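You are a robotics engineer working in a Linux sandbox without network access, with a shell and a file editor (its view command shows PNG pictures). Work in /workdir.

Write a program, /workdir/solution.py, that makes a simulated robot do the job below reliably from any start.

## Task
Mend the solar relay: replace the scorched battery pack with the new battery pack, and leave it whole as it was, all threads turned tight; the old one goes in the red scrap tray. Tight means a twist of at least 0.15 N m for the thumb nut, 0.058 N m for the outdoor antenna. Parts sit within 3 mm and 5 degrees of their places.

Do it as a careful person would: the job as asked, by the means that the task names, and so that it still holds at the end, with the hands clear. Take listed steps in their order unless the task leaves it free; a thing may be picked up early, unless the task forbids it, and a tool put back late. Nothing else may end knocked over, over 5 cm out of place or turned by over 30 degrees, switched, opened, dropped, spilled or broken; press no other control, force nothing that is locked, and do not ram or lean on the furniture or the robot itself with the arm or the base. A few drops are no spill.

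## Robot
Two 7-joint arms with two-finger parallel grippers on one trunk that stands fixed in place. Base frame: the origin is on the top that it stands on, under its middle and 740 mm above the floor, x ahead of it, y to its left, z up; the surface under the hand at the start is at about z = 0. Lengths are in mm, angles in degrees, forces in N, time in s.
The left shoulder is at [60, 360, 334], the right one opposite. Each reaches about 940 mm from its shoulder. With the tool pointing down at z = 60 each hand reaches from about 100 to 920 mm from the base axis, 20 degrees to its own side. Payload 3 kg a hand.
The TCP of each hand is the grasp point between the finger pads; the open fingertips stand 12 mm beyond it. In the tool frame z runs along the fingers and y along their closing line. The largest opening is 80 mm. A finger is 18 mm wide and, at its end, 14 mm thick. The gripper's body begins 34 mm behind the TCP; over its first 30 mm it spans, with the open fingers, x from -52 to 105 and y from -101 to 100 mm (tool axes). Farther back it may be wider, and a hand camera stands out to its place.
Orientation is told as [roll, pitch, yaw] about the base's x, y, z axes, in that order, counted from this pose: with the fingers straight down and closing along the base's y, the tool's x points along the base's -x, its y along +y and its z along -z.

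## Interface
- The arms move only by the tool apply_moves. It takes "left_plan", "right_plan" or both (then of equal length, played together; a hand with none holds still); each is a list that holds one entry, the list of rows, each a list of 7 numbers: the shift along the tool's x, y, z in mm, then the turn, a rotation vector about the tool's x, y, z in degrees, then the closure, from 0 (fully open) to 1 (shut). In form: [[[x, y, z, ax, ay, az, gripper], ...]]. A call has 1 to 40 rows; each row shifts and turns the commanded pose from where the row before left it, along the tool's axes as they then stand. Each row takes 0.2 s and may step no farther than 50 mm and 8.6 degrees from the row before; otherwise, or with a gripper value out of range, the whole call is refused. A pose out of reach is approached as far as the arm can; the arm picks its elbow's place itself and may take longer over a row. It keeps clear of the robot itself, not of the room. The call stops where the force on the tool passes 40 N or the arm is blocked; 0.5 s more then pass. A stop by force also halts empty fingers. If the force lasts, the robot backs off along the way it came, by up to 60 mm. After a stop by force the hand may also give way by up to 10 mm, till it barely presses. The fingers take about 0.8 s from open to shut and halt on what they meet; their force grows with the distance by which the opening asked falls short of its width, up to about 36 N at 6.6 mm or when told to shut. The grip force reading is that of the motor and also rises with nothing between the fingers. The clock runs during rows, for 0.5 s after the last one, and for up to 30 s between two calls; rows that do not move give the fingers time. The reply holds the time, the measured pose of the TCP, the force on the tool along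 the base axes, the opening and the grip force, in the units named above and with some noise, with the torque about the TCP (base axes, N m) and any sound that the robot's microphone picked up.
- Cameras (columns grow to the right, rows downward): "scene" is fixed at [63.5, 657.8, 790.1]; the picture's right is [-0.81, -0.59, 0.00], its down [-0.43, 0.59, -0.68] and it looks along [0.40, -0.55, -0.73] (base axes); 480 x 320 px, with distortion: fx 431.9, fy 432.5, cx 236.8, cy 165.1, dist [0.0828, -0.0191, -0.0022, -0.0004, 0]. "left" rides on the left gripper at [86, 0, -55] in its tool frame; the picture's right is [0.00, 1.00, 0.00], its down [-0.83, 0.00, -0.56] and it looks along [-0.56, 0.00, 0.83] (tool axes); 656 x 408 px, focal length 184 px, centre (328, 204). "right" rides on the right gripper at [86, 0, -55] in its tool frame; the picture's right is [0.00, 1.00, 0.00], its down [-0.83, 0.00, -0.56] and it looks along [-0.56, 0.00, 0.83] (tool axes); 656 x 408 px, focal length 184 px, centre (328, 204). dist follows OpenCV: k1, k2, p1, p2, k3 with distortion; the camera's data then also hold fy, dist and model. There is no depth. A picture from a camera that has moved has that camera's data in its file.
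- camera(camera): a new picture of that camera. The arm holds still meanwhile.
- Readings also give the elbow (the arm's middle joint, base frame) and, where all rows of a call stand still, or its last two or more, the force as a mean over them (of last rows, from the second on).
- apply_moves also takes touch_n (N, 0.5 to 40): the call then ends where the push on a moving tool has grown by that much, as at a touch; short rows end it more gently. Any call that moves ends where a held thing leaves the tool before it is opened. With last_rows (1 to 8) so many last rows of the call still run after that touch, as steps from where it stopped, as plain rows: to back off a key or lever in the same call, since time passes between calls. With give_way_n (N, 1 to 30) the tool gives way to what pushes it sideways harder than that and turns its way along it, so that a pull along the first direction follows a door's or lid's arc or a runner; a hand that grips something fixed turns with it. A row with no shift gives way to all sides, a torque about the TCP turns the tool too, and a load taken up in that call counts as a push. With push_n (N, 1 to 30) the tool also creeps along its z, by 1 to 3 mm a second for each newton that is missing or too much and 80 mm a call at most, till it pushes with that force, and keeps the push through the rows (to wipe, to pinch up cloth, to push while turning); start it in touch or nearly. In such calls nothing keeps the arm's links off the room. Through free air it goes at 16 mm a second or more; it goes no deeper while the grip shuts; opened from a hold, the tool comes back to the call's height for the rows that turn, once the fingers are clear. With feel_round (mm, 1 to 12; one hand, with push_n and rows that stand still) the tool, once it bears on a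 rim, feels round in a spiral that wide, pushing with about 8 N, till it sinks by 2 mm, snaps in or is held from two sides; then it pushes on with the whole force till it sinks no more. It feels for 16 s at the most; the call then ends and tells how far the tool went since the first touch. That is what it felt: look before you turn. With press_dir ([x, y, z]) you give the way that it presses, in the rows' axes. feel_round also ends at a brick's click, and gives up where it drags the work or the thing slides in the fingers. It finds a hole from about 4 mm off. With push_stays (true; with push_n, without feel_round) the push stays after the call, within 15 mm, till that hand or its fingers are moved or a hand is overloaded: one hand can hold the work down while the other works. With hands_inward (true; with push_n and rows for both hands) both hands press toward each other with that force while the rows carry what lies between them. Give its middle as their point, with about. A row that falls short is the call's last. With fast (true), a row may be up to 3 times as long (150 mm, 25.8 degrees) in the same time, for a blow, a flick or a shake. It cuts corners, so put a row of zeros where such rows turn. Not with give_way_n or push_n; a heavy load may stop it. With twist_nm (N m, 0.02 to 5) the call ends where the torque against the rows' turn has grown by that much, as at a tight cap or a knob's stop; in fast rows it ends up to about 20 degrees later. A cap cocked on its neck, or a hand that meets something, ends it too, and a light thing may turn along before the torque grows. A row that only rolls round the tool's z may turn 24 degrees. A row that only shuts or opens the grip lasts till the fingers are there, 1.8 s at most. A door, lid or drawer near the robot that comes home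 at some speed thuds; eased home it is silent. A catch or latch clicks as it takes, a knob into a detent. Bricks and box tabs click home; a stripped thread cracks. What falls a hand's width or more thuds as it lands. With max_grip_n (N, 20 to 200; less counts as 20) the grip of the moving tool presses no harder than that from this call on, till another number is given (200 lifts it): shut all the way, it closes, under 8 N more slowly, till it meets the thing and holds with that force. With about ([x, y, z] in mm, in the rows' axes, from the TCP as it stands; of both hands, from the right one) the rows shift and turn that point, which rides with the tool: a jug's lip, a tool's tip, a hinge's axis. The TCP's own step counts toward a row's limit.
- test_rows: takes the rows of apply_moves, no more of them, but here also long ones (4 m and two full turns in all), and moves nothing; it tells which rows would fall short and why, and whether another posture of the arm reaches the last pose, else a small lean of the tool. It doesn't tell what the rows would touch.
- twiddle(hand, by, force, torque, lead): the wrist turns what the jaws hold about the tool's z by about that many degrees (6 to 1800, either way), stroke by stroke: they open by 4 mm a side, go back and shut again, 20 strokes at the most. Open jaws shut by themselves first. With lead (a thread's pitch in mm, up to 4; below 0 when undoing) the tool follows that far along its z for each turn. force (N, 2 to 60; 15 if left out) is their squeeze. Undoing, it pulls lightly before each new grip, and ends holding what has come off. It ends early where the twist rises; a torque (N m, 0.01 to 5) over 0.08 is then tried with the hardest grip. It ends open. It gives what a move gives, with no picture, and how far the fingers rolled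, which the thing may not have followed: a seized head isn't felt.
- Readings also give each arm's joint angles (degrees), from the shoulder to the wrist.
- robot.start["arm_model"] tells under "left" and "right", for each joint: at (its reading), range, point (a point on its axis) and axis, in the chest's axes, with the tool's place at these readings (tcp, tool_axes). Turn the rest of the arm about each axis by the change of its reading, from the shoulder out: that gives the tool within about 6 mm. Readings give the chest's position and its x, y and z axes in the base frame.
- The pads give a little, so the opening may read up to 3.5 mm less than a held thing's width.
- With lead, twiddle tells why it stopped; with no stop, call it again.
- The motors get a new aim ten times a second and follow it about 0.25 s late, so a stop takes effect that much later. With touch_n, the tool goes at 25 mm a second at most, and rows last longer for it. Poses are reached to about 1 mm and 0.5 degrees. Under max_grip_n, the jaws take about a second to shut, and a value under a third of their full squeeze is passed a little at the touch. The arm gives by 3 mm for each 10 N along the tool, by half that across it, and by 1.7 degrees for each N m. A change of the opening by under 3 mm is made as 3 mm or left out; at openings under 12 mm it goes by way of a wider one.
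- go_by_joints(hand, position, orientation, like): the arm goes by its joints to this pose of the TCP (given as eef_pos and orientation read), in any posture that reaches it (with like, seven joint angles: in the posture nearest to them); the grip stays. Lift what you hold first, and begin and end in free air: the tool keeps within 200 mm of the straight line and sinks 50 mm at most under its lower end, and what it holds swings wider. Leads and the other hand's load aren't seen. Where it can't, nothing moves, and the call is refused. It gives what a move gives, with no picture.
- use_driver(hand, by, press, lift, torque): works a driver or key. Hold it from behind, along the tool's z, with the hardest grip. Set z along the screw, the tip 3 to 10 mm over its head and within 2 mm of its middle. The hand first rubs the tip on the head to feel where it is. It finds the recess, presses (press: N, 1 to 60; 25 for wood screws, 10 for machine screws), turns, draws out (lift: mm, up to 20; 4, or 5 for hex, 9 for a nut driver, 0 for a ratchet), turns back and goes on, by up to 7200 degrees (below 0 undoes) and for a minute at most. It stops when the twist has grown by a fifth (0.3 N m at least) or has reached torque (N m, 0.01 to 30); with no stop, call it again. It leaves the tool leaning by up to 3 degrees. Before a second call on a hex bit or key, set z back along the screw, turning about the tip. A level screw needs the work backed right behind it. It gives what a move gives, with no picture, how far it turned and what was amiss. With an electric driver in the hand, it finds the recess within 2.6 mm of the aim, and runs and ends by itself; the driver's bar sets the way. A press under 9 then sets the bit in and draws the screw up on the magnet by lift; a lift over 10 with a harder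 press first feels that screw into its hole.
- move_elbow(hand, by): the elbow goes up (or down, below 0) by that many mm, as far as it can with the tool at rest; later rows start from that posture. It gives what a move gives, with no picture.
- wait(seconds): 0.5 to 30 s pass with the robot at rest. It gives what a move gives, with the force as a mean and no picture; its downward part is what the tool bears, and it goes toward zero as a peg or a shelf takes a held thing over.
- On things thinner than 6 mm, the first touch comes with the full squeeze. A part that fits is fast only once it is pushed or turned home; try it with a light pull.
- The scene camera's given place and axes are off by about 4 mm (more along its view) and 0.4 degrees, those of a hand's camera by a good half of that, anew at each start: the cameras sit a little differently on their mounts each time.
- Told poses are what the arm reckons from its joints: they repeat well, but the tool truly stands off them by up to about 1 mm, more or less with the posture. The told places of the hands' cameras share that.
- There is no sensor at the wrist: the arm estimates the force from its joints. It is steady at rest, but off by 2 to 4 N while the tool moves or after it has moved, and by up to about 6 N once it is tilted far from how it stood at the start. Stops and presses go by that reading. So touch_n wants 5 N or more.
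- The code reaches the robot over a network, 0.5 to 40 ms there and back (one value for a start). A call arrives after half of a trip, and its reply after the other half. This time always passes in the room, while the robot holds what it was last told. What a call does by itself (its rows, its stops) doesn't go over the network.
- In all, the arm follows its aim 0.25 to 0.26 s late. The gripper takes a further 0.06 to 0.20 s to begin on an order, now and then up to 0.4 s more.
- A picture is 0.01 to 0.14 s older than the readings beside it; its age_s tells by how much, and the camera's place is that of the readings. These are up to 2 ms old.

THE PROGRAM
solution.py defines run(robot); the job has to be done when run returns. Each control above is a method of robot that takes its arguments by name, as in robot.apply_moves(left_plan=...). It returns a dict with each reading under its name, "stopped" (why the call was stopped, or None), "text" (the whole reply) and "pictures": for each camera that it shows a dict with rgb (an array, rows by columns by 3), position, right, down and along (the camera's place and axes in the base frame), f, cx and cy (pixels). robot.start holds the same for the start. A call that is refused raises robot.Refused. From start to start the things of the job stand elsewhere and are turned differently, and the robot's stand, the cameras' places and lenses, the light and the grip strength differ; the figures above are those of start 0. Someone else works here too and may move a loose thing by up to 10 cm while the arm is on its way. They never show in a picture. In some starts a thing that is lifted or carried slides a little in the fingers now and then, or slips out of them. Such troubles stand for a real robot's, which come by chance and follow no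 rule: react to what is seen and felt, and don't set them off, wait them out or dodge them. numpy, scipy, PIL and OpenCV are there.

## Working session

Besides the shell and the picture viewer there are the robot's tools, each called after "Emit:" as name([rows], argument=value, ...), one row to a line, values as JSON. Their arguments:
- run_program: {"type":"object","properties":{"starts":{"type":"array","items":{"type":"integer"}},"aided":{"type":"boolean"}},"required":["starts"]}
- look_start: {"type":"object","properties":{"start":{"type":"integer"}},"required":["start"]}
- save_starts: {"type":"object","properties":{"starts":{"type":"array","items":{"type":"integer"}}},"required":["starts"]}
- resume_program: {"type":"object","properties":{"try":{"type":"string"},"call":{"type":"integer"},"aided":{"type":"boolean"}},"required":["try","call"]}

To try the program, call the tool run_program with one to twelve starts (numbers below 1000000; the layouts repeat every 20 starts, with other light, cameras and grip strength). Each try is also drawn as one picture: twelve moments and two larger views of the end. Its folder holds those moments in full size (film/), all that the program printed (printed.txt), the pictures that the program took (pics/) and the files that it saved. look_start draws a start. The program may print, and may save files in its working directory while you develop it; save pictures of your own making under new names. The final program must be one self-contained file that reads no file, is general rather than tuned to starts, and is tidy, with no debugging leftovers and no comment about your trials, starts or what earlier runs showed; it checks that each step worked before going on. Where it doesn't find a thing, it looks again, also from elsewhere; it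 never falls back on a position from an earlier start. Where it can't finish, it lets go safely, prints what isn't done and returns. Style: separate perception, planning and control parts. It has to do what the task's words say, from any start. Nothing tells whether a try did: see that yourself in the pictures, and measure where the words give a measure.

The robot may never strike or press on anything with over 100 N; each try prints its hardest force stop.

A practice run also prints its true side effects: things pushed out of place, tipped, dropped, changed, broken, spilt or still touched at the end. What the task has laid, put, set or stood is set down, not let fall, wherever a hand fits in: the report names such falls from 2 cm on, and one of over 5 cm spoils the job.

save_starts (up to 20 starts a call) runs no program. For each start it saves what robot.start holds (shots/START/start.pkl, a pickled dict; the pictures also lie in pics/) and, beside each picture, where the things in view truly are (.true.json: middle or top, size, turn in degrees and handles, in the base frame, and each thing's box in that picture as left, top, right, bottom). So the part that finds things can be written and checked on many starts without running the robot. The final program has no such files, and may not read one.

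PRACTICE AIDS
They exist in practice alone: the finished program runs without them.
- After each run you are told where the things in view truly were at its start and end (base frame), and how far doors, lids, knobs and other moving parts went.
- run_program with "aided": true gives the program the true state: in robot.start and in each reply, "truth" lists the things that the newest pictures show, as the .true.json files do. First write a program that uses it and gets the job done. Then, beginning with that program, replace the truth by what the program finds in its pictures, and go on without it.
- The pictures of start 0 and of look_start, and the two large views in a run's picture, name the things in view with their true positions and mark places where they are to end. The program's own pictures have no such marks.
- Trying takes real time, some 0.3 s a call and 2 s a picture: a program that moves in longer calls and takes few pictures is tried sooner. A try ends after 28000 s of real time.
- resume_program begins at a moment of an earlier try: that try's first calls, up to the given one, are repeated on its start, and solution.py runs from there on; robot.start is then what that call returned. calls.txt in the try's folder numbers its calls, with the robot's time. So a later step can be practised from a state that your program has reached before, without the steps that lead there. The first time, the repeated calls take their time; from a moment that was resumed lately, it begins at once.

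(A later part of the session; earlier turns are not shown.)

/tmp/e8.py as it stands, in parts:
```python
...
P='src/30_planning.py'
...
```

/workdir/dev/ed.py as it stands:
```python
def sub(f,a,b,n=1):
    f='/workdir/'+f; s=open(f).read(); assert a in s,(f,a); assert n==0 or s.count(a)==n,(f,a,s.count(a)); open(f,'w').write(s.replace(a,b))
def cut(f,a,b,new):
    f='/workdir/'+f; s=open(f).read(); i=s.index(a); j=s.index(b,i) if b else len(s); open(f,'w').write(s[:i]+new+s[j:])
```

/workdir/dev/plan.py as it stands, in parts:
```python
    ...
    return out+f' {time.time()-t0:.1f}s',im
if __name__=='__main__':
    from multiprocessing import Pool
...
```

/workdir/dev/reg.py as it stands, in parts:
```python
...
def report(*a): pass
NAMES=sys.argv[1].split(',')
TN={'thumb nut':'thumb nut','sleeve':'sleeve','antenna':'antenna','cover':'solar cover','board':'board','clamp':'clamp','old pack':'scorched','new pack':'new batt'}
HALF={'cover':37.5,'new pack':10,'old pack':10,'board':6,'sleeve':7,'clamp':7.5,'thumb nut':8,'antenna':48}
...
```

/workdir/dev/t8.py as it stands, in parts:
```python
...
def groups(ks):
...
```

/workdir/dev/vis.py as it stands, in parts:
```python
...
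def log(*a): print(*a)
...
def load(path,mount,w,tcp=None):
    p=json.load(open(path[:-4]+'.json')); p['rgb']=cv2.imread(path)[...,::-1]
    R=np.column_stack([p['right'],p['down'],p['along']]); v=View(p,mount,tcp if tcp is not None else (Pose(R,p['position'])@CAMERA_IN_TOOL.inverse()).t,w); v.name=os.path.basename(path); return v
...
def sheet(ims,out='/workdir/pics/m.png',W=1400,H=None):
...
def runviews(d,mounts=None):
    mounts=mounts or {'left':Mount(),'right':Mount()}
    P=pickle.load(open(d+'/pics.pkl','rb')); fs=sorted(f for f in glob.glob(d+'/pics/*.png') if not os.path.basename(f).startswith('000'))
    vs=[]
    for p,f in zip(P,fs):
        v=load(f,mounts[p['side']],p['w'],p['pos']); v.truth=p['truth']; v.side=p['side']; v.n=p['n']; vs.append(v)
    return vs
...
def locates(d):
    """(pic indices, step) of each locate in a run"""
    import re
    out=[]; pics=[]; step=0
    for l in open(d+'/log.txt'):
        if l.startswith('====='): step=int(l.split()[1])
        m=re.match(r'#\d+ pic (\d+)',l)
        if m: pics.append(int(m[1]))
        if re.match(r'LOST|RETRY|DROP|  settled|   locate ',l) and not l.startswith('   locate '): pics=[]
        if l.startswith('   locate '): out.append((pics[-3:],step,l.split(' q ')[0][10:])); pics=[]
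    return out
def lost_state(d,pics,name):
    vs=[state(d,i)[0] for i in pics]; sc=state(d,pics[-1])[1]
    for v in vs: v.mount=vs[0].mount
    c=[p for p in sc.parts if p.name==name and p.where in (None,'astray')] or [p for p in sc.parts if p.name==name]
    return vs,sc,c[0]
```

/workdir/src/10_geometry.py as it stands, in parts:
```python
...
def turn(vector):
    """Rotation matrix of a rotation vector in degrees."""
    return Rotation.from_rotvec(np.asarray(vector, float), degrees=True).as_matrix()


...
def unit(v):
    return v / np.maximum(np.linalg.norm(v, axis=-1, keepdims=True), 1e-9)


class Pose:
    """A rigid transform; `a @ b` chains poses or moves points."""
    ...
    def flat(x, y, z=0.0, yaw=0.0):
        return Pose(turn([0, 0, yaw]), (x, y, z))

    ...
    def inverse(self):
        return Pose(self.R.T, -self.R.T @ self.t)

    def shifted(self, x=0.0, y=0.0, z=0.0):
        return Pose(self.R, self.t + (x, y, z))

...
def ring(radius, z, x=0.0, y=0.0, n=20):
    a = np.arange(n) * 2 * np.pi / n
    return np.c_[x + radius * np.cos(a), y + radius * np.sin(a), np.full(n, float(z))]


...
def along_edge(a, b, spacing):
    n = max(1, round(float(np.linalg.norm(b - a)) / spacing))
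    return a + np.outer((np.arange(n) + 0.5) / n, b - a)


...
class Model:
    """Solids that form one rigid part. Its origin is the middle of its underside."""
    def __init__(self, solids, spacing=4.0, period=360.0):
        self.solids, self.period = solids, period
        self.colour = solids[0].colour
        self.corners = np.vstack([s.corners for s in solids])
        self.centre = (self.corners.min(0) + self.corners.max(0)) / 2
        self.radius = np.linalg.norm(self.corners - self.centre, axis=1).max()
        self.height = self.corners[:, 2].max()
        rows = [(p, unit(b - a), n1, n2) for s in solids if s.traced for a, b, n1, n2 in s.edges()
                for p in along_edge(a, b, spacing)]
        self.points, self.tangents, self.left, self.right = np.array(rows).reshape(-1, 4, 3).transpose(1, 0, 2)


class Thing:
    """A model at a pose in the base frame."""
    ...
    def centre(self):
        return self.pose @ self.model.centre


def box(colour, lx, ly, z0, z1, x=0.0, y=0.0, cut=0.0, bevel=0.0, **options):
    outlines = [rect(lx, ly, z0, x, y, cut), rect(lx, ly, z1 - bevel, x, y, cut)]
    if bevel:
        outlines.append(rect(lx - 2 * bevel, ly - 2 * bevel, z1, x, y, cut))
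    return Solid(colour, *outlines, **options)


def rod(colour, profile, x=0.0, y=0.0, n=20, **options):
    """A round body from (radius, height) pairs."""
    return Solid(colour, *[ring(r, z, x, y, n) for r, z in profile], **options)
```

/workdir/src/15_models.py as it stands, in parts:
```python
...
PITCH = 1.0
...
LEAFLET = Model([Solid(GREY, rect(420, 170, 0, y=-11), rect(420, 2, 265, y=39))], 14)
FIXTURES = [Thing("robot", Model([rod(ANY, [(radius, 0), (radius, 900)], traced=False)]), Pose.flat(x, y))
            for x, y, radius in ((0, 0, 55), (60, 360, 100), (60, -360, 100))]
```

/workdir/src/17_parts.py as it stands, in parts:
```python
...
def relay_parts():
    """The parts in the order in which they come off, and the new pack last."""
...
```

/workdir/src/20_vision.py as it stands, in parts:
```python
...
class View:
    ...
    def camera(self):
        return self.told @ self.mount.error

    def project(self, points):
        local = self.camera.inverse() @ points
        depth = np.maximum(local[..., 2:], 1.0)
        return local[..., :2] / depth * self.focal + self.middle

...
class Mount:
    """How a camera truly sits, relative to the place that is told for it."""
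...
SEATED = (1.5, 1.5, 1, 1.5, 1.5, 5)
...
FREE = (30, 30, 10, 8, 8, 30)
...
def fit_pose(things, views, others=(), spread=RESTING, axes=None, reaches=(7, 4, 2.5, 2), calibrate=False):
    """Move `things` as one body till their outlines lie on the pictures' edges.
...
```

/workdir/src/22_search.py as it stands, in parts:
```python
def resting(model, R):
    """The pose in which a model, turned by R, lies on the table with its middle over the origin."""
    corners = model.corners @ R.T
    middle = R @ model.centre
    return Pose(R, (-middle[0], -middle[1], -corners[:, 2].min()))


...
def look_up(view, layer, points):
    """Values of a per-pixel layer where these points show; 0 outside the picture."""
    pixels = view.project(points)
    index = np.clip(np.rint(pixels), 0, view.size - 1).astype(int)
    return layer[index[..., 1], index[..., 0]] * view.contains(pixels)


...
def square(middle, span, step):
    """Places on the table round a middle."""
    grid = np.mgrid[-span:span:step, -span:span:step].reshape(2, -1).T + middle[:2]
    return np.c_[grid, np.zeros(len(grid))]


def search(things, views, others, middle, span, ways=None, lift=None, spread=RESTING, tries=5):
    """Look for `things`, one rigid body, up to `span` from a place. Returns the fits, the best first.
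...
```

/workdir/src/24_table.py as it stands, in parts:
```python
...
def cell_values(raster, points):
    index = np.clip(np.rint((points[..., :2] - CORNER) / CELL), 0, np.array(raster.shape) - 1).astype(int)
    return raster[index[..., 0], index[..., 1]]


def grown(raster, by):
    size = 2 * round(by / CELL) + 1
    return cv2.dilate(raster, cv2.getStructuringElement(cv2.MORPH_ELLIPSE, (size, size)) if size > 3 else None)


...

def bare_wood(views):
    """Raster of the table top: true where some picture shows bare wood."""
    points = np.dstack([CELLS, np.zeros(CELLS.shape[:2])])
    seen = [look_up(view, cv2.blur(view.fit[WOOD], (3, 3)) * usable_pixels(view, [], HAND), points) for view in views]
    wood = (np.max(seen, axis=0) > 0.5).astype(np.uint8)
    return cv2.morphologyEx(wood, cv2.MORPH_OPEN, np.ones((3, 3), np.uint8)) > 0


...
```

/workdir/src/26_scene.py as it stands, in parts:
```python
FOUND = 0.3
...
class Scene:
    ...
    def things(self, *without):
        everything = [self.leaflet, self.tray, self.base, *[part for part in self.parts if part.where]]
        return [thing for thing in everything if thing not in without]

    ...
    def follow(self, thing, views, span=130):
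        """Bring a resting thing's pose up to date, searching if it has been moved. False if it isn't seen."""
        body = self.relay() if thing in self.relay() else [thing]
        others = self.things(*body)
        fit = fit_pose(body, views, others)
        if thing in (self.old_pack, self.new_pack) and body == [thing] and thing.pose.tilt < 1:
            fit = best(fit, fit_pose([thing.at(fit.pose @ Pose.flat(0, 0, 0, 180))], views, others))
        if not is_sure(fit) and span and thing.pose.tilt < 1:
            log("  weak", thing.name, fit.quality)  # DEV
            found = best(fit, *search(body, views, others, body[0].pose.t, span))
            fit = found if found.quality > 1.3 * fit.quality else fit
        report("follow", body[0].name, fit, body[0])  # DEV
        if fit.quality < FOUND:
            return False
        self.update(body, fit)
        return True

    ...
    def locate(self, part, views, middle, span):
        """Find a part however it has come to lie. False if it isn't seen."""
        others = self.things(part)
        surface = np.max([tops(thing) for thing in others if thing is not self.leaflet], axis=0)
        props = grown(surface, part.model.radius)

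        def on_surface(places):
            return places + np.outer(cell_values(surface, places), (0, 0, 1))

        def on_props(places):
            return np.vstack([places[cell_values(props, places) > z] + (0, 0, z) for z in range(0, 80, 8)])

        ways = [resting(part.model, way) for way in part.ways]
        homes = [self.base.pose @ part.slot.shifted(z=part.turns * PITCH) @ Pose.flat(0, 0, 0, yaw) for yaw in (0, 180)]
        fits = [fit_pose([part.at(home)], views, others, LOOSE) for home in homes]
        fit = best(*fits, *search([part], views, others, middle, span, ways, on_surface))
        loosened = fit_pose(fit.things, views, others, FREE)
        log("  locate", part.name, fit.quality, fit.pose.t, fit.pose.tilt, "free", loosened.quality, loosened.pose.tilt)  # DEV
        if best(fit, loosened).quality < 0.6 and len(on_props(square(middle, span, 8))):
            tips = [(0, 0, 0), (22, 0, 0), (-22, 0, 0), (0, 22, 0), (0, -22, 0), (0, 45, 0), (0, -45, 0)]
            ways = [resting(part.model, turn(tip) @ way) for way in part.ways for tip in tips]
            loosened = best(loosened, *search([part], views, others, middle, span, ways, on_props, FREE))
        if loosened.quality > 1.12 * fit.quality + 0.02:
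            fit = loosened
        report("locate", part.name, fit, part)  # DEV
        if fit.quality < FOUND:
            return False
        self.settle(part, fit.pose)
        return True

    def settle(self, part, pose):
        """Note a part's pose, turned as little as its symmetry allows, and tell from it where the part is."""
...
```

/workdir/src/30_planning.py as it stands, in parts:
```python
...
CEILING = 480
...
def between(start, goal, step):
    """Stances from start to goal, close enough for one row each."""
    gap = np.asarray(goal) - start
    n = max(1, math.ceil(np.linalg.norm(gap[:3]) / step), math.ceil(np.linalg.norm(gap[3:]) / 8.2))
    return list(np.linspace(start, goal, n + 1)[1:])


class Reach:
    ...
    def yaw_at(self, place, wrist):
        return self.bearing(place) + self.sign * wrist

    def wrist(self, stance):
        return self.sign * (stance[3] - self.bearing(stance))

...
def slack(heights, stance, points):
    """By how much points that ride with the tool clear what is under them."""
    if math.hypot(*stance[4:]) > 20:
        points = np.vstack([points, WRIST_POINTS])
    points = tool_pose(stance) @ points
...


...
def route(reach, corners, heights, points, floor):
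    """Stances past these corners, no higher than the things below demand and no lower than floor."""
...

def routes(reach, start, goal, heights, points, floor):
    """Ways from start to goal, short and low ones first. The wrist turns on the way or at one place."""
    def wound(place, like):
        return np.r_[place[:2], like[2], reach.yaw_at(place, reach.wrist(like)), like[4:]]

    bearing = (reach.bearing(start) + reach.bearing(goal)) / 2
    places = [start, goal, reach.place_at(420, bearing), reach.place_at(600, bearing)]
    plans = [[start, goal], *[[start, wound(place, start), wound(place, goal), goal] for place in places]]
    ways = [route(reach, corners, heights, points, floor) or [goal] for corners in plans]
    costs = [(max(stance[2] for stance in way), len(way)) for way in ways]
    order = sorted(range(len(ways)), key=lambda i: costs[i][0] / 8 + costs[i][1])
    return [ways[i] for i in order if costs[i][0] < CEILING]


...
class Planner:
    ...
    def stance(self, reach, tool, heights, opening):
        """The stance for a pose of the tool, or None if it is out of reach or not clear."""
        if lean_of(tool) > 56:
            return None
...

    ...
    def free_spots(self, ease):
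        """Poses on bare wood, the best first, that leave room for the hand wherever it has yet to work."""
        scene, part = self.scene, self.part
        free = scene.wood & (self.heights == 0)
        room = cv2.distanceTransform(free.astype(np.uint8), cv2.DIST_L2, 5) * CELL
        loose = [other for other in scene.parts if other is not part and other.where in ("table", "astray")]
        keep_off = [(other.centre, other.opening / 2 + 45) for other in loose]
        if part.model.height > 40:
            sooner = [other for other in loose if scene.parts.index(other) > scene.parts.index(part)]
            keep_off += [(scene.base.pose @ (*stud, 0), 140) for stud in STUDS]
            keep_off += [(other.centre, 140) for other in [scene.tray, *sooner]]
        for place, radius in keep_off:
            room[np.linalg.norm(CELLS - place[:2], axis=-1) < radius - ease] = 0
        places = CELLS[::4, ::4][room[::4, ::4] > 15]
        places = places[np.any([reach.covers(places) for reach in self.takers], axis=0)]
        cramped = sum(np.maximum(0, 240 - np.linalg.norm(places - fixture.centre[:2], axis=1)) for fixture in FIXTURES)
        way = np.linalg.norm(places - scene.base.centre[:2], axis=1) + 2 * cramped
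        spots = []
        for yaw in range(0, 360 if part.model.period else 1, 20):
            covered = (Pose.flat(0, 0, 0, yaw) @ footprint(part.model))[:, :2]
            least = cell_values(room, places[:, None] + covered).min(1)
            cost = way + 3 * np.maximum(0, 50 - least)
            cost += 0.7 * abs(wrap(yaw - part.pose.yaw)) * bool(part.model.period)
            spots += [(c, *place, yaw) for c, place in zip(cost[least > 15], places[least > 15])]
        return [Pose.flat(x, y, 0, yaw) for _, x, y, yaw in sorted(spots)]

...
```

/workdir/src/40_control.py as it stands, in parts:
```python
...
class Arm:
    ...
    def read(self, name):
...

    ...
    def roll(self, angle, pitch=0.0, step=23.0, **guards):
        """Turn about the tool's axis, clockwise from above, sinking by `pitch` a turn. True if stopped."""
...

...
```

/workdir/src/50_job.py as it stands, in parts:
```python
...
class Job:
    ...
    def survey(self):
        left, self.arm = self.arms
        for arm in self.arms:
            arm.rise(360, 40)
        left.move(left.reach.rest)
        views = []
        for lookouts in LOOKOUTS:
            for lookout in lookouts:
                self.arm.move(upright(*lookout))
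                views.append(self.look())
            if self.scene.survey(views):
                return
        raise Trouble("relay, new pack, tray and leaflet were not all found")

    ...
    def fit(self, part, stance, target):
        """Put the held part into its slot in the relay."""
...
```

View /workdir/pics/m.png

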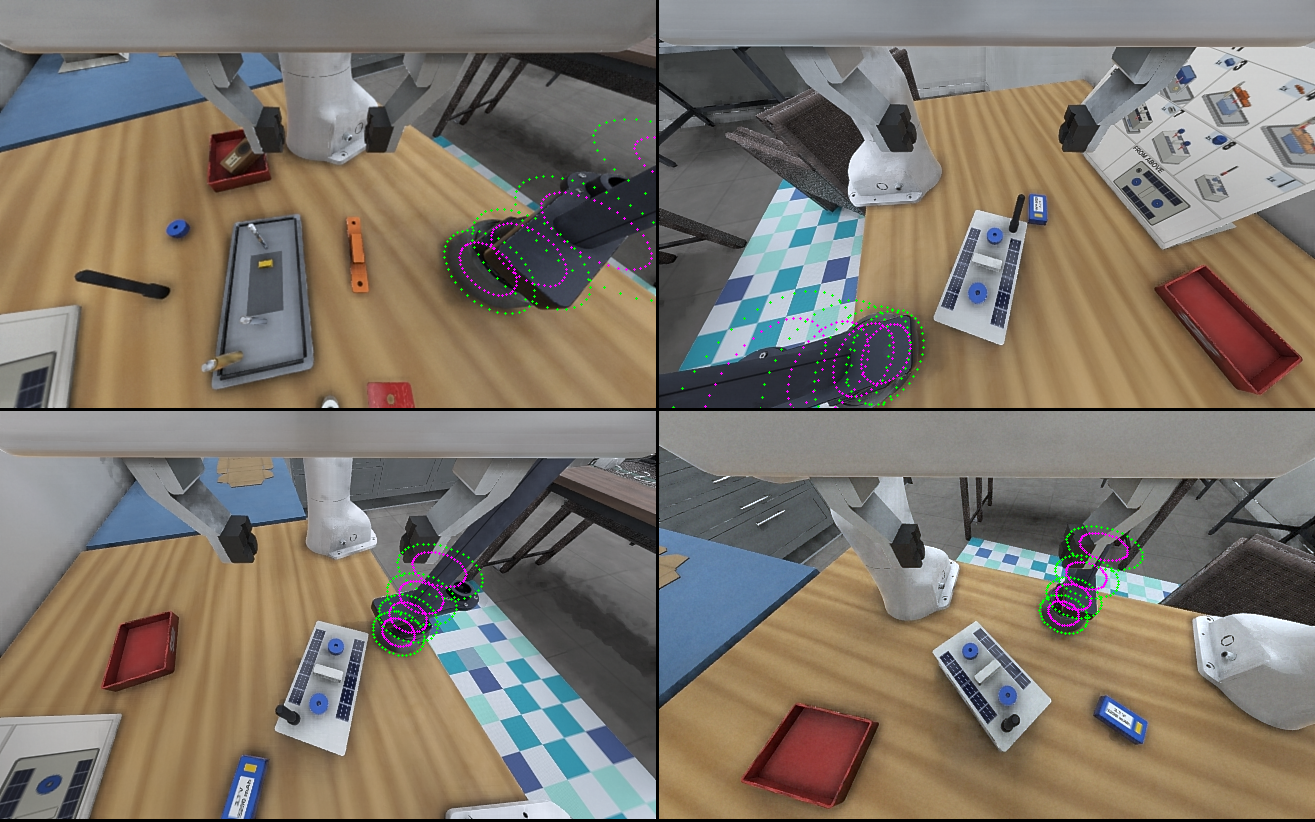

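```bash
cd /workdir; cat > /tmp/p.py <<'EOF'
exec(open('/workdir/dev/vis.py').read())
fs=glob.glob('runs/03[5-8]_*/pics/*_right.png')+glob.glob('runs/03[5-8]_*/pics/*_left.png')
V=np.mgrid[-100:80:4,-80:81:4,10:330:10].transpose(1,2,3,0).astype(float); free=np.zeros(V.shape[:3]); n=0
for f in fs:
    p=json.load(open(f[:-4]+'.json')); R=np.column_stack([p['right'],p['down'],p['along']]); c=Pose(R,p['position'])
    l=c.inverse()@np.array([0,0,110.])
    if not(l[2]>15 and abs(l[0]/l[2])<1.8 and -1.1<l[1]/l[2]<0.6 and np.linalg.norm(l)<450): continue
    v=load(f,Mount(),32); n+=1
    hsv=cv2.cvtColor(v.image,cv2.COLOR_RGB2HSV); br=((v.fit[WOOD]>.7)|((hsv[...,1]>.45)&(hsv[...,2]>.4))).astype(np.uint8); br=cv2.erode(br,np.ones((3,3)))
    free+=look_up(v,br,V)*((v.camera.inverse()@V)[...,2]>10)
print(n)
for k in range(0,V.shape[2],1):
    o=V[:,:,k][free[:,:,k]<2]; f=o[o[:,0]>-20]
    print(V[0,0,k,2], 'xmax',o[:,0].max(),'y of front',f[:,1].min() if len(f) else None,f[:,1].max() if len(f) else None, 'r', np.linalg.norm(f[:,:2],axis=1).max().round() if len(f) else None)
EOF
python3 /tmp/p.py
```

```text
135
10.0 xmax 60.0 y of front -48.0 48.0 r 61.0
20.0 xmax 60.0 y of front -48.0 48.0 r 61.0
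30.0 xmax 64.0 y of front -48.0 48.0 r 64.0
40.0 xmax 68.0 y of front -44.0 48.0 r 68.0
50.0 xmax 68.0 y of front -40.0 44.0 r 68.0
60.0 xmax 68.0 y of front -36.0 44.0 r 68.0
70.0 xmax 68.0 y of front -32.0 40.0 r 68.0
80.0 xmax 68.0 y of front -32.0 36.0 r 68.0
90.0 xmax 72.0 y of front -28.0 32.0 r 74.0
100.0 xmax 76.0 y of front -28.0 36.0 r 78.0
110.0 xmax 76.0 y of front -60.0 40.0 r 78.0
120.0 xmax 76.0 y of front -80.0 60.0 r 82.0
130.0 xmax 72.0 y of front -80.0 80.0 r 82.0
140.0 xmax 76.0 y of front -80.0 80.0 r 82.0
150.0 xmax 60.0 y of front -80.0 80.0 r 98.0
160.0 xmax 68.0 y of front -80.0 80.0 r 105.0
170.0 xmax 76.0 y of front -80.0 80.0 r 110.0
180.0 xmax 76.0 y of front -80.0 80.0 r 110.0
190.0 xmax 76.0 y of front -80.0 80.0 r 110.0
200.0 xmax 76.0 y of front -80.0 80.0 r 110.0
210.0 xmax 76.0 y of front -80.0 80.0 r 110.0
220.0 xmax 76.0 y of front -80.0 80.0 r 110.0
230.0 xmax 76.0 y of front -80.0 80.0 r 110.0
240.0 xmax 76.0 y of front -80.0 80.0 r 110.0
250.0 xmax 76.0 y of front -80.0 80.0 r 110.0
260.0 xmax 76.0 y of front -80.0 80.0 r 110.0
270.0 xmax 76.0 y of front -80.0 80.0 r 110.0
280.0 xmax 76.0 y of front -80.0 80.0 r 110.0
290.0 xmax 76.0 y of front -80.0 80.0 r 110.0
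300.0 xmax 76.0 y of front -80.0 80.0 r 110.0
310.0 xmax 76.0 y of front -80.0 80.0 r 110.0
320.0 xmax 76.0 y of front -80.0 80.0 r 110.0
```

```bash
cd /workdir; cat > /tmp/p.py <<'EOF'
exec(open('/workdir/dev/vis.py').read())
ims=[]
for d in ('038_start304','038_start303'):
    f=f'runs/{d}/pics/000_scene.png'; p=json.load(open(f[:-4]+'.json')); im=cv2.resize(cv2.imread(f)[...,::-1],None,fx=4,fy=4,interpolation=cv2.INTER_CUBIC)
    im=np.clip(im*1.6,0,255).astype(np.uint8)
    c=Pose(np.column_stack([p['right'],p['down'],p['along']]),p['position'])
    for z in (0,100,200,300):
        for r,col in ((55,(0,255,0)),(35,(255,0,255))):
            q=cv2.projectPoints(c.inverse()@ring(r,z,n=60),np.zeros(3),np.zeros(3),np.array([[p['f'],0,p['cx']],[0,p['fy'],p['cy']],[0,0,1.]]),np.array(p['dist']))[0][:,0]
            for a in q: cv2.circle(im,tuple((a*4).astype(int)),2,col,-1)
    ims.append(np.ascontiguousarray(im[800:,1100:1750]))
sheet(ims)
EOF
python3 /tmp/p.py
```

```text
(no output)
```

View /workdir/pics/m.png

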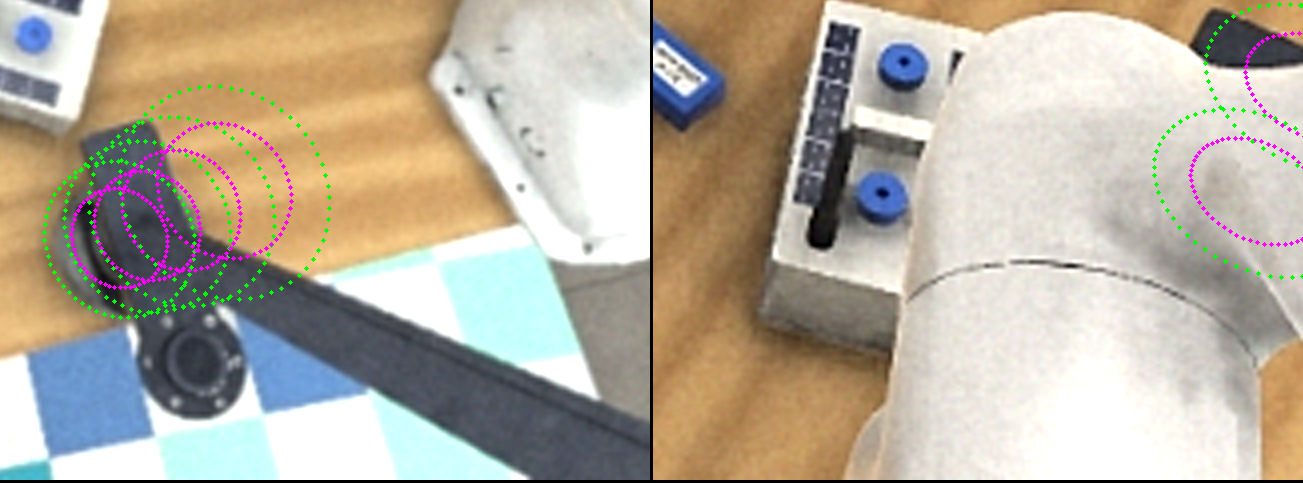

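```bash
cd /workdir; cat > /tmp/p.py <<'EOF'
exec(open('/workdir/dev/vis.py').read())
f='runs/038_start304/pics/000_scene.png'; p=json.load(open(f[:-4]+'.json'))
c=Pose(np.column_stack([p['right'],p['down'],p['along']]),p['position']); K=np.array([[p['f'],0,p['cx']],[0,p['fy'],p['cy']],[0,0,1.]])
def ray(u,v):
    q=cv2.undistortPoints(np.array([[[(1100+u)/4,(800+v)/4]]]),K,np.array(p['dist']))[0,0]; return c.R@np.r_[q,1]
for u,v in ((82,137),(153,122),(195,232),(165,270),(650,405),(545,480),(190,360)):
    r=ray(u,v); print((u,v),[ (c.t+r*(y-c.t[1])/r[1]).round() for y in (-25,0,25)])
ims=[]
for f in ('runs/035_start207/pics/323_left.png','runs/038_start304/pics/017_right.png','runs/038_start304/pics/669_right.png'):
    v=load(f,Mount(),32); im=cv2.resize((np.clip(v.image*1.7,0,1)*255).astype(np.uint8),None,fx=2,fy=2)
    for (u,w),col in (((82,137),(0,255,0)),((153,122),(255,0,255))):
        r=ray(u,w); P=np.array([c.t+r*(z-c.t[2])/r[2] for z in range(40,161,20)])
        for q in v.project(P): cv2.circle(im,tuple((2*q).astype(int)),3,col,-1)
    q=v.project(np.array([30,0,90.]))*2; x,y=int(max(0,q[0]-220)),int(max(0,q[1]-220))
    ims.append(np.ascontiguousarray(im[y:y+440,x:x+440][::-1,::-1]))
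sheet(ims)
EOF
python3 /tmp/p.py
```

```text
(82, 137) [array([  92.,  -25., -144.]), array([ 79.,   0., -20.]), array([ 65.,  25., 104.])]
(153, 122) [array([ 63., -25., 104.]), array([ 53.,   0., 202.]), array([ 43.,  25., 301.])]
(195, 232) [array([-12., -25., 117.]), array([-15.,   0., 214.]), array([-17.,  25., 311.])]
(165, 270) [array([-29., -25.,  -1.]), array([-30.,   0., 109.]), array([-31.,  25., 218.])]
(650, 405) [array([-106.,  -25.,  579.]), array([-98.,   0., 628.]), array([-91.,  25., 677.])]
(545, 480) [array([-135.,  -25.,  483.]), array([-124.,    0.,  542.]), array([-114.,   25.,  601.])]
(190, 360) [array([-92., -25., -14.]), array([-86.,   0.,  96.]), array([-80.,  25., 207.])]
```

View /workdir/pics/m.png

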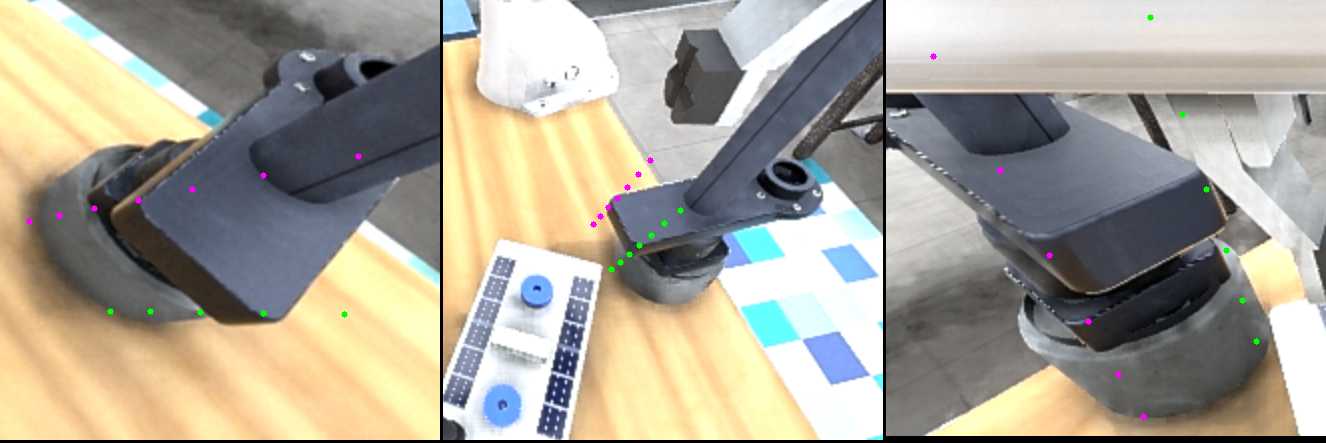

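```bash
cd /workdir; cat > /tmp/e.py <<'EOF'
exec(open('/workdir/dev/ed.py').read())
cut('src/15_models.py','FIXTURES = ',None,'''MAST = Model([rod(ANY, [(55, 0), (55, 60)]), box(ANY, 190, 64, 60, 107, x=-27), box(ANY, 140, 44, 107, 900, x=-60)], 50)
SHOULDER = Model([rod(ANY, [(100, 0), (100, 900)])], 50)
FIXTURES = [Thing("mast", MAST, Pose()), *[Thing("shoulder", SHOULDER, Pose.flat(60, y)) for y in (360, -360)]]


''')
sub('src/30_planning.py','''def routes(reach, start, goal, heights, points, floor):
    """Ways from start to goal, short and low ones first. The wrist turns on the way or at one place."""
    def wound(place, like):
        return np.r_[place[:2], like[2], reach.yaw_at(place, reach.wrist(like)), like[4:]]

''','''def way_out(start, heights, points):
    """Stances that take the hand out of the margin round a tall thing, if it stands within that."""
    def is_clear(stance):
        return stance[2] - slack(heights, stance, points) < CEILING - 10

    if is_clear(start):
        return []
    heights = grown(heights, 4)
    steps = [np.r_[shift, yaw, 0, 0] for radius in (0, 10, 25) for shift in ring(radius, 0, n=8) for yaw in (0, -15, 15)]
    goal = next((start + step for step in sorted(steps, key=np.linalg.norm) if is_clear(start + step)), start)
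    return between(start, goal, 10)


def routes(reach, start, goal, heights, points, floor):
    """Ways from start to goal, short and low ones first. The wrist turns on the way or at one place."""
    def wound(place, like):
        return np.r_[place[:2], like[2], reach.yaw_at(place, reach.wrist(like)), like[4:]]

    out = way_out(start, heights, points)
    start = out[-1] if out else start
''')
sub('src/30_planning.py','''    ways = [route(reach, corners, heights, points, floor) or [goal] for corners in plans]''','''    ways = [out + (route(reach, corners, heights, points, floor) or [goal]) for corners in plans]''')
sub('src/30_planning.py','''places - fixture.centre[:2], axis=1)) for fixture''','''places - fixture.pose.t[:2], axis=1)) for fixture''')
EOF
python3 /tmp/e.py
cat > dev/landings.py <<'EOF'
exec(open('/workdir/dev/vis.py').read())
import re
TN={'thumb nut':'thumb nut','sleeve':'sleeve','antenna':'antenna','cover':'solar cover','board':'board','clamp':'clamp','old pack':'scorched','new pack':'new batt'}
def landings(d):
    try: P=pickle.load(open(d+'/pics.pkl','rb'))
    except Exception: return
    ev=None; step=0; pos=None
    for l in open(d+'/log.txt'):
        if l.startswith('====='): step=int(l.split()[1]); seen=False
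        m=re.match(r'#\d+ ap . [\d.]+ (\S+) (\S+) (\S+)',l)
        if m: pos=np.array(list(map(float,m.groups())))
        if l.startswith('DROP'): kind='inj'
        if l.startswith('LOST'): ev=(l[5:].strip(),step,pos,locals().get('kind','real'),[]); kind='real'
        m=re.match(r'#\d+ pic (\d+)',l)
        if m and ev:
            ev[4].append(int(m[1]))
            if len(ev[4])==3:
                name,step,at,k,pics=ev; ev=None
                if pics[-1]>=len(P) or 'parts' not in P[pics[-1]]: continue
                ts=[t for i in pics for t in P[i]['truth'] or [] if TN[name] in t['name'] and 'centre' in t]
                others=[np.array(t) for (w,R,t),q in zip(P[pics[-1]]['parts'],relay_parts()) if q.name==name and w]
                ts=[t for t in ts if all(np.linalg.norm((t['centre']-o)[:2])>6 for o in others)]
                yield d,name,step,k,at,pics,(ts[-1] if ts else None),Pose(*P[pics[-1]]['base'])
if __name__=='__main__':
    R=[r for d in sys.argv[1:] for r in landings(d)]
    for d,name,step,k,at,pics,t,base in sorted(R,key=lambda r:(r[1],r[2])):
        print(d[5:].replace('_start',':'),name,'S%d'%step,k,'z%d'%at[2],*(['inbase',(base.inverse()@t['centre']).round().astype(int).tolist(),'d%d'%np.linalg.norm((t['centre']-at)[:2]),'tilt',t['tilt']] if t else ['unseen']))
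EOF
python3 dev/landings.py runs/0[123]*
```

```text
Traceback (most recent call last):
  File "/workdir/dev/landings.py", line 25, in <module>
    R=[r for d in sys.argv[1:] for r in landings(d)]
                                        ~~~~~~~~^^^
  File "/workdir/dev/landings.py", line 9, in landings
    if l.startswith('====='): step=int(l.split()[1]); seen=False
                                   ~~~^^^^^^^^^^^^^^
ValueError: invalid literal for int() with base 10: 'antenna'
```

```bash
cd /workdir; sed -i "s/step=int(l.split()\[1\]); seen=False/step=int(l.split()[1]) if l.split()[1].isdigit() else step+1/" dev/landings.py; python3 dev/landings.py runs/0[123]*
```

```text
037:242 antenna S1 inj z96 inbase [7, 142, 48] d0 tilt 0
037:246 antenna S1 inj z125 inbase [-54, -103, 7] d30 tilt 92
037:254 antenna S1 inj z95 inbase [-44, 161, 7] d26 tilt 92
037:255 antenna S1 inj z99 inbase [20, 72, 48] d49 tilt 0
037:242 antenna S18 inj z159 inbase [-64, 39, 115] d13 tilt 0
037:242 board S5 inj z68 inbase [-75, -60, 15] d31 tilt 24
037:259 board S5 inj z103 inbase [0, 0, 54] d0 tilt 0
037:241 board S14 inj z104 inbase [53, 71, 11] d72 tilt 14
033:205 cover S4 real z159 inbase [1, 1, 47] d1 tilt 0
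035:209 cover S4 real z158 inbase [0, 0, 47] d0 tilt 0
037:257 cover S4 inj z139 inbase [-39, 298, 39] d132 tilt 168
033:205 new pack S10 real z48 inbase [1, 23, 23] d25 tilt 10
033:209 new pack S10 real z54 inbase [-70, -83, 15] d27 tilt 8
037:242 old pack S9 inj z83 inbase [-13, 22, 24] d54 tilt 7
037:247 old pack S9 inj z99 inbase [0, -9, 24] d8 tilt 12
037:247 sleeve S6 inj z55 inbase [-57, 135, 7] d75 tilt 0
037:259 sleeve S6 inj z72 inbase [53, -18, 17] d44 tilt 180
035:223 sleeve S12 real z47 inbase [96, 127, 7] d46 tilt 0
037:242 sleeve S13 inj z102 inbase [45, 0, 41] d0 tilt 0
037:240 thumb nut S2 inj z104 inbase [33, -3, 77] d43 tilt 26
037:244 thumb nut S2 inj z94 inbase [26, 15, 75] d77 tilt 0
037:251 thumb nut S3 inj z39 inbase [-109, -117, 8] d1 tilt 0
037:255 thumb nut S3 inj z45 inbase [-105, 90, 8] d17 tilt 0
037:256 thumb nut S3 inj z59 inbase [-79, -96, 8] d18 tilt 0
```

```bash
cd /workdir; cp -r src /tmp/src_before_recovery; cat > /tmp/e.py <<'EOF'
exec(open('/workdir/dev/ed.py').read())
sub('src/24_table.py','''def bare_wood(views):''','''def is_borne(thing, surface):
    """Whether a thing can lie as it does on a raster of heights: neither sunk in nor left to fall."""
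    points = thing.pose @ thing.model.skin
    if (points[:, 2] < cell_values(-grown(-surface, 4), points) - 3).mean() > 0.05:
        return False
    feet = points[points[:, 2] < cell_values(grown(surface, 4), points) + 2] - thing.centre
    return len(feet) > 0 and (feet @ ring(1, 0).T).max(0).min() > -2


def bare_wood(views):''')
sub('src/10_geometry.py','''        rows = [(p, unit(b - a), n1, n2)''','''        self.skin = np.vstack([along_edge(a, b, spacing) for s in solids for face in s.faces
                               for a, b in zip(face, np.roll(face, -1, 0))])
        rows = [(p, unit(b - a), n1, n2)''')
cut('src/26_scene.py','''        ways = [resting(part.model, way) for way in part.ways]
''','''        report("locate"''','''        def merit(fit):
            """Of poses that fit alike, those that are borne and upright are the likelier."""
            tipped = min(abs(fit.pose.tilt - Pose(way).tilt) for way in part.ways) > 1.5
            return (fit.quality * (1 if is_borne(fit.things[0], surface) else 0.7)
                    * (0.9 if tipped else 1) * (1 if fit.pose.tilt < 45 else 0.9))

        ways = [resting(part.model, way) for way in part.ways]
        homes = [self.base.pose @ part.slot.shifted(z=part.turns * PITCH) @ Pose.flat(0, 0, 0, yaw) for yaw in (0, 180)]
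        fits = search([part], views, others, middle, span, ways, on_surface)
        fits += [fit_pose(fit.things, views, others, FREE) for fit in fits[:4]]
        if max(map(merit, fits), default=0) < 0.6 and len(on_props(square(middle, span, 8))):
            tips = [(0, 0, 0), (22, 0, 0), (-22, 0, 0), (0, 22, 0), (0, -22, 0), (0, 45, 0), (0, -45, 0)]
            ways = [resting(part.model, turn(tip) @ way) for way in part.ways for tip in tips]
            fits += search([part], views, others, middle, span, ways, on_props, FREE)
        rated = [(merit(fit), fit) for fit in fits]
        rated += [(fit.quality, fit) for fit in (fit_pose([part.at(home)], views, others, SEATED) for home in homes)]
        rating, fit = max(rated, key=lambda pair: pair[0])
        log("  cands", *[f"{m:.2f}/{f.quality:.2f}@{f.things[0].centre.round().astype(int).tolist()}t{f.pose.tilt:.0f}" for m, f in sorted(rated, key=lambda p: -p[0])[:4]])  # DEV
''')
sub('src/26_scene.py','''        if fit.quality < FOUND:
            return False
        self.settle(part, fit.pose)''','''        if rating < FOUND:
            return False
        self.settle(part, fit.pose)''')
EOF
python3 /tmp/e.py
cat > dev/loc.py <<'EOF'
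exec(open('/workdir/dev/landings.py').read().split("if __name__")[0])
from multiprocessing import Pool
def one(r):
    d,name,stp,k,at,pics,t,base=r; out=[]
    G['log']=lambda *a: out.append('     '+' '.join(map(str,a))) if 'cands' in a[0] else None; G['report']=lambda *a: None
    P=pickle.load(open(d+'/pics.pkl','rb'))
    for stage in (0,1):
        ps=[i+3*stage for i in pics]
        if ps[-1]>=len(P) or 'parts' not in P[ps[-1]]: break
        if stage and (not t or np.linalg.norm((np.array(P[ps[0]]['pos'])-t['centre'])[:2])>90 or P[ps[0]]['pos'][2]>205): break
        vs,sc,part=lost_state(d,ps,name); t0=time.time()
        if stage==0: part.where=None
        ok=sc.locate(part,vs,at if not stage else mid,260 if not stage else 40); mid=part.centre
        out.append(f'  {stage} {ok} {part.where} err {part.centre-t["centre"] if t else None} tilt {part.pose.tilt:.0f} true {t and t["tilt"]} {time.time()-t0:.0f}s')
    return f'{d} {name} S{stp}\n'+'\n'.join(out)
R=[r for d in sys.argv[2:] for r in landings(d) if sys.argv[1] in r[1]]
with Pool(2) as p:
    for s in p.imap(one,sorted(R,key=lambda r:r[1])): print(s)
EOF
OMP_NUM_THREADS=1 python3 dev/loc.py "" runs/03[3-7]*
```

```text
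runs/037_start242 antenna S1
       cands 0.85/0.85@[379, -45, 48]t0 0.85/0.85@[379, -45, 48]t0 0.06/0.06@[414, -67, 6]t92 0.04/0.06@[414, -68, 5]t90
  0 True table err [ 0.1  0.1 -0. ] tilt 0 true 0 0s
       cands 0.89/0.89@[379, -45, 48]t0 0.89/0.89@[379, -45, 48]t0 0.09/0.09@[415, -68, 6]t92 0.07/0.08@[344, -68, 6]t92
  1 True table err [ 0.2  0.2 -0.2] tilt 0 true 0 0s
runs/037_start242 antenna S18
       cands 0.93/0.93@[347, 81, 115]t0 0.93/0.93@[347, 81, 114]t0 0.19/0.23@[320, 49, 72]t90 0.19/0.21@[321, 50, 73]t92
  0 True astray err [ 0.3 -0.6 -0. ] tilt 0 true 0 1s
runs/037_start246 antenna S1
       cands 0.70/0.78@[273, 162, 6]t92 0.70/0.78@[272, 162, 6]t92 0.56/0.62@[267, 164, 5]t92 0.44/0.49@[260, 167, 6]t92
  0 True astray err [ 0.6 -0.4 -0.5] tilt 92 true 92 1s
       cands 0.63/0.70@[272, 161, 6]t92 0.62/0.68@[272, 161, 6]t92 0.48/0.54@[277, 159, 6]t93 0.30/0.47@[286, 155, 6]t92
  1 True astray err [-0.1 -0.6 -1.2] tilt 92 true 92 0s
runs/037_start254 antenna S1
       cands 0.81/0.90@[529, 101, 6]t92 0.81/0.90@[529, 101, 6]t92 0.50/0.55@[548, 104, 5]t92 0.48/0.53@[528, 101, 6]t92
  0 True astray err [ 0.6 -0.  -0.5] tilt 92 true 92 1s
       cands 0.73/0.82@[528, 101, 6]t92 0.73/0.82@[528, 101, 7]t92 0.44/0.49@[548, 104, 6]t92 0.37/0.41@[528, 101, 6]t92
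  1 True astray err [ 0.5 -0.1 -0.5] tilt 92 true 92 0s
runs/037_start255 antenna S1
       cands 0.90/0.90@[392, 19, 47]t0 0.88/0.88@[392, 19, 48]t0 0.13/0.20@[412, 19, 6]t92 0.13/0.22@[418, 18, 2]t90
  0 True table err [-0.7 -0.1 -0.8] tilt 0 true 0 0s
       cands 0.75/0.75@[393, 19, 48]t0 0.70/0.70@[393, 19, 48]t0 0.10/0.12@[427, 1, 7]t99 0.10/0.11@[426, 1, 6]t92
  1 True table err [-0.4 -0.2  0.1] tilt 0 true 0 0s
runs/037_start241 board S14
       cands 0.69/0.77@[270, 32, 10]t16 0.41/0.73@[267, 34, 0]t164 0.37/0.37@[270, 31, 6]t0 0.24/0.26@[266, 35, 6]t180
  0 True astray err [ 0.8  0.3 -0.7] tilt 16 true 14 1s
       cands 0.70/0.78@[269, 32, 11]t14 0.41/0.72@[267, 33, 1]t165 0.32/0.35@[269, 32, 6]t180 0.29/0.29@[267, 33, 6]t0
  1 True astray err [-0.1  0.4  0. ] tilt 14 true 14 1s
runs/037_start242 board S5
       cands 0.66/0.74@[281, 152, 14]t24 0.38/0.67@[284, 149, 5]t155 0.26/0.29@[283, 151, 6]t180 0.18/0.26@[284, 149, 6]t0
  0 True astray err [ 0.1 -0.3 -0.8] tilt 24 true 24 1s
       cands 0.71/0.79@[281, 152, 14]t24 0.40/0.71@[285, 149, 5]t156 0.14/0.20@[286, 151, 6]t0 0.09/0.15@[300, 123, 9]t15
  1 True astray err [ 0.2 -0.4 -0.6] tilt 24 true 24 1s
runs/037_start259 board S5
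       cands 0.84/0.84@[286, -33, 54]t0 0.84/0.84@[286, -33, 54]t0 0.84/0.84@[286, -33, 54]t0 0.67/0.67@[286, -33, 51]t0
  0 True studs err [-0.1  0.1 -0.3] tilt 0 true 0 1s
       cands 0.81/0.81@[286, -33, 54]t1 0.81/0.81@[286, -33, 54]t1 0.81/0.81@[286, -33, 54]t1 0.53/0.59@[286, -33, 44]t179
  1 True studs err [ 0.1 -0.1  0.1] tilt 1 true 0 1s
runs/033_start205 cover S4
       cands 0.90/0.90@[333, 184, 48]t0 0.90/0.90@[333, 184, 48]t0 0.68/0.68@[333, 184, 48]t0 0.22/0.22@[294, 145, 48]t0
  0 True studs err [-0.2  0.4  0.7] tilt 0 true 0 9s
       cands 0.88/0.88@[333, 184, 47]t0 0.88/0.88@[333, 184, 47]t0 0.69/0.69@[333, 184, 47]t0 0.69/0.69@[333, 184, 47]t0
  1 True studs err [-0.   0.4  0.4] tilt 0 true 0 5s
runs/035_start209 cover S4
       cands 0.92/0.92@[209, -123, 47]t0 0.92/0.92@[209, -123, 47]t0 0.69/0.69@[209, -123, 47]t0 0.04/0.07@[109, -302, 107]t46
  0 True studs err [ 0.2 -0.5  0.3] tilt 0 true 0 10s
       cands 0.88/0.88@[209, -122, 48]t0 0.88/0.88@[209, -122, 48]t0 0.70/0.70@[209, -122, 48]t0 0.68/0.68@[209, -122, 48]t0
  1 True studs err [-0.1 -0.4  0.6] tilt 0 true 0 5s
runs/037_start257 cover S4
       cands 0.26/0.41@[162, 140, 143]t20 0.17/0.28@[296, -205, 57]t12 0.16/0.26@[296, -205, 57]t12 0.07/0.07@[294, -212, 38]t0
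  0 False None err [ 54.1 121.   66.8] tilt 0 true 168 8s
runs/033_start205 new pack S10
       cands 0.56/0.63@[347, 168, 24]t17 0.54/0.54@[349, 167, 20]t0 0.52/0.83@[348, 167, 23]t10 0.52/0.82@[348, 167, 23]t10
  0 True astray err [-0.6  0.6  1.2] tilt 17 true 10 54s
       cands 0.77/0.85@[348, 167, 23]t11 0.47/0.58@[348, 167, 21]t171 0.44/0.44@[349, 167, 20]t0 0.37/0.41@[357, 177, 23]t11
  1 True astray err [-0.3  0.1 -0.2] tilt 11 true 10 2s
runs/033_start209 new pack S10
       cands 0.72/0.80@[176, -19, 14]t8 0.54/0.54@[175, -18, 10]t0 0.43/0.54@[177, -19, 13]t171 0.41/0.46@[177, -19, 10]t180
  0 True astray err [-0.6 -0.1 -0.7] tilt 8 true 8 2s
       cands 0.67/0.75@[176, -19, 16]t8 0.39/0.48@[176, -19, 14]t173 0.39/0.48@[176, -19, 14]t173 0.34/0.38@[190, -16, 17]t8
  1 True astray err [-0.8  0.1  0.6] tilt 8 true 8 2s
runs/037_start242 old pack S9
       cands 0.66/0.74@[304, 51, 24]t6 0.47/0.47@[304, 51, 20]t0 0.41/0.51@[304, 51, 22]t174 0.18/0.22@[302, 31, 47]t99
  0 True astray err [-0.2 -0.3 -0.4] tilt 6 true 7 8s
       cands 0.57/0.63@[304, 50, 24]t7 0.57/0.63@[304, 50, 24]t7 0.57/0.63@[304, 50, 24]t7 0.57/0.63@[304, 50, 24]t7
  1 True astray err [ 0.  -0.8  0.2] tilt 7 true 7 57s
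runs/037_start247 old pack S9
       cands 0.76/0.76@[253, -130, 24]t9 0.72/0.80@[254, -130, 24]t13 0.43/0.43@[252, -130, 20]t0 0.32/0.32@[254, -130, 23]t5
  0 True astray err [-0.6  0.  -0.4] tilt 9 true 12 9s
       cands 0.62/0.69@[254, -130, 24]t12 0.39/0.49@[254, -130, 22]t168 0.39/0.48@[254, -130, 22]t168 0.33/0.33@[255, -130, 22]t2
  1 True astray err [-0.3  0.3 -0.4] tilt 12 true 12 3s
runs/035_start223 sleeve S12
       cands 0.84/0.84@[337, 80, 7]t0 0.75/0.83@[336, 80, 7]t3 0.52/0.57@[336, 79, 8]t90 0.49/0.61@[336, 79, 7]t84
  0 True table err [0.6 0.6 0. ] tilt 0 true 0 1s
       cands 0.47/0.57@[337, 79, 7]t92 0.46/0.51@[337, 80, 8]t90 0.46/0.51@[337, 80, 7]t90 0.44/0.49@[337, 80, 8]t90
  1 True astray err [ 0.5  0.4 -0.2] tilt 92 true 0 1s
runs/037_start242 sleeve S13
       cands 0.57/0.57@[251, 21, 41]t0 0.57/0.57@[251, 21, 41]t0 0.44/0.49@[308, 89, 49]t10 0.39/0.68@[480, 129, 3]t135
  0 True studs err [ 0.8 -0.  -0.4] tilt 0 true 0 16s
       cands 0.75/0.75@[251, 21, 41]t1 0.75/0.75@[251, 21, 41]t1 0.31/0.55@[233, 54, 7]t75 0.24/0.30@[248, 19, 58]t83
  1 True studs err [ 1.1 -0.1 -0.4] tilt 1 true 0 16s
runs/037_start247 sleeve S6
       cands 0.84/0.84@[409, -129, 7]t0 0.72/0.80@[409, -129, 7]t3 0.47/0.53@[408, -129, 8]t90 0.47/0.52@[409, -128, 8]t90
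  0 True table err [-0.  1.  0.] tilt 0 true 0 1s
       cands 0.80/0.80@[409, -129, 7]t0 0.78/0.78@[409, -129, 7]t0 0.77/0.77@[409, -129, 7]t1 0.77/0.77@[409, -129, 7]t0
  1 True table err [-0.2  1.   0. ] tilt 0 true 0 0s
runs/037_start259 sleeve S6
       cands 0.53/0.94@[139, 86, 15]t59 0.49/0.86@[139, 85, 15]t124 0.48/0.85@[140, 86, 13]t108 0.46/0.81@[141, 85, 18]t122
  0 True astray err [-109.9  161.1   -2.3] tilt 59 true 180 17s
runs/037_start240 thumb nut S2
       cands 0.81/0.90@[340, 78, 77]t25 0.51/0.63@[341, 77, 80]t162 0.51/0.63@[341, 77, 80]t162 0.47/0.47@[341, 78, 75]t0
  0 True astray err [ 0.2  0.2 -0.3] tilt 25 true 26 1s
       cands 0.80/0.89@[340, 78, 77]t25 0.41/0.41@[341, 77, 75]t0 0.41/0.46@[338, 79, 80]t90 0.39/0.49@[338, 79, 80]t87
  1 True astray err [-0.1 -0.2 -0.4] tilt 25 true 26 1s
runs/037_start244 thumb nut S2
       cands 0.92/0.92@[176, 39, 74]t1 0.90/0.90@[177, 39, 75]t0 0.58/0.64@[176, 39, 75]t180 0.50/0.55@[180, 39, 77]t89
  0 True astray err [ 0.4 -0.2 -0.9] tilt 1 true 0 1s
       cands 0.88/0.88@[176, 40, 75]t1 0.87/0.87@[176, 40, 75]t0 0.45/0.50@[176, 40, 75]t180 0.44/0.49@[176, 40, 75]t180
  1 True astray err [ 0.5  1.  -0.3] tilt 1 true 0 1s
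runs/037_start251 thumb nut S3
       cands 0.73/0.73@[251, 212, 8]t0 0.64/0.71@[251, 213, 8]t2 0.52/0.58@[251, 212, 8]t180 0.51/0.57@[251, 213, 8]t180
  0 True table err [ 0.4 -0.6  0. ] tilt 0 true 0 1s
       cands 0.55/0.68@[252, 212, 13]t174 0.53/0.66@[252, 212, 13]t174 0.45/0.71@[252, 212, 8]t4 0.45/0.71@[252, 212, 8]t4
  1 True astray err [ 0.6 -0.7  4.8] tilt 174 true 0 2s
runs/037_start255 thumb nut S3
       cands 0.75/0.75@[392, 145, 8]t0 0.67/0.75@[392, 145, 8]t3 0.54/0.60@[392, 145, 8]t180 0.54/0.60@[392, 145, 8]t180
  0 True table err [ 0.3 -0.7  0. ] tilt 0 true 0 1s
       cands 0.74/0.74@[392, 145, 8]t1 0.70/0.70@[392, 145, 8]t0 0.37/0.41@[392, 145, 8]t180 0.36/0.40@[392, 145, 8]t180
  1 True table err [ 0.4 -0.8  0.1] tilt 1 true 0 1s
runs/037_start256 thumb nut S3
       cands 0.67/0.67@[261, -76, 8]t0 0.62/0.69@[261, -76, 8]t4 0.46/0.51@[261, -76, 8]t180 0.46/0.51@[261, -76, 8]t180
  0 True table err [-0.2 -0.1  0. ] tilt 0 true 0 1s
```

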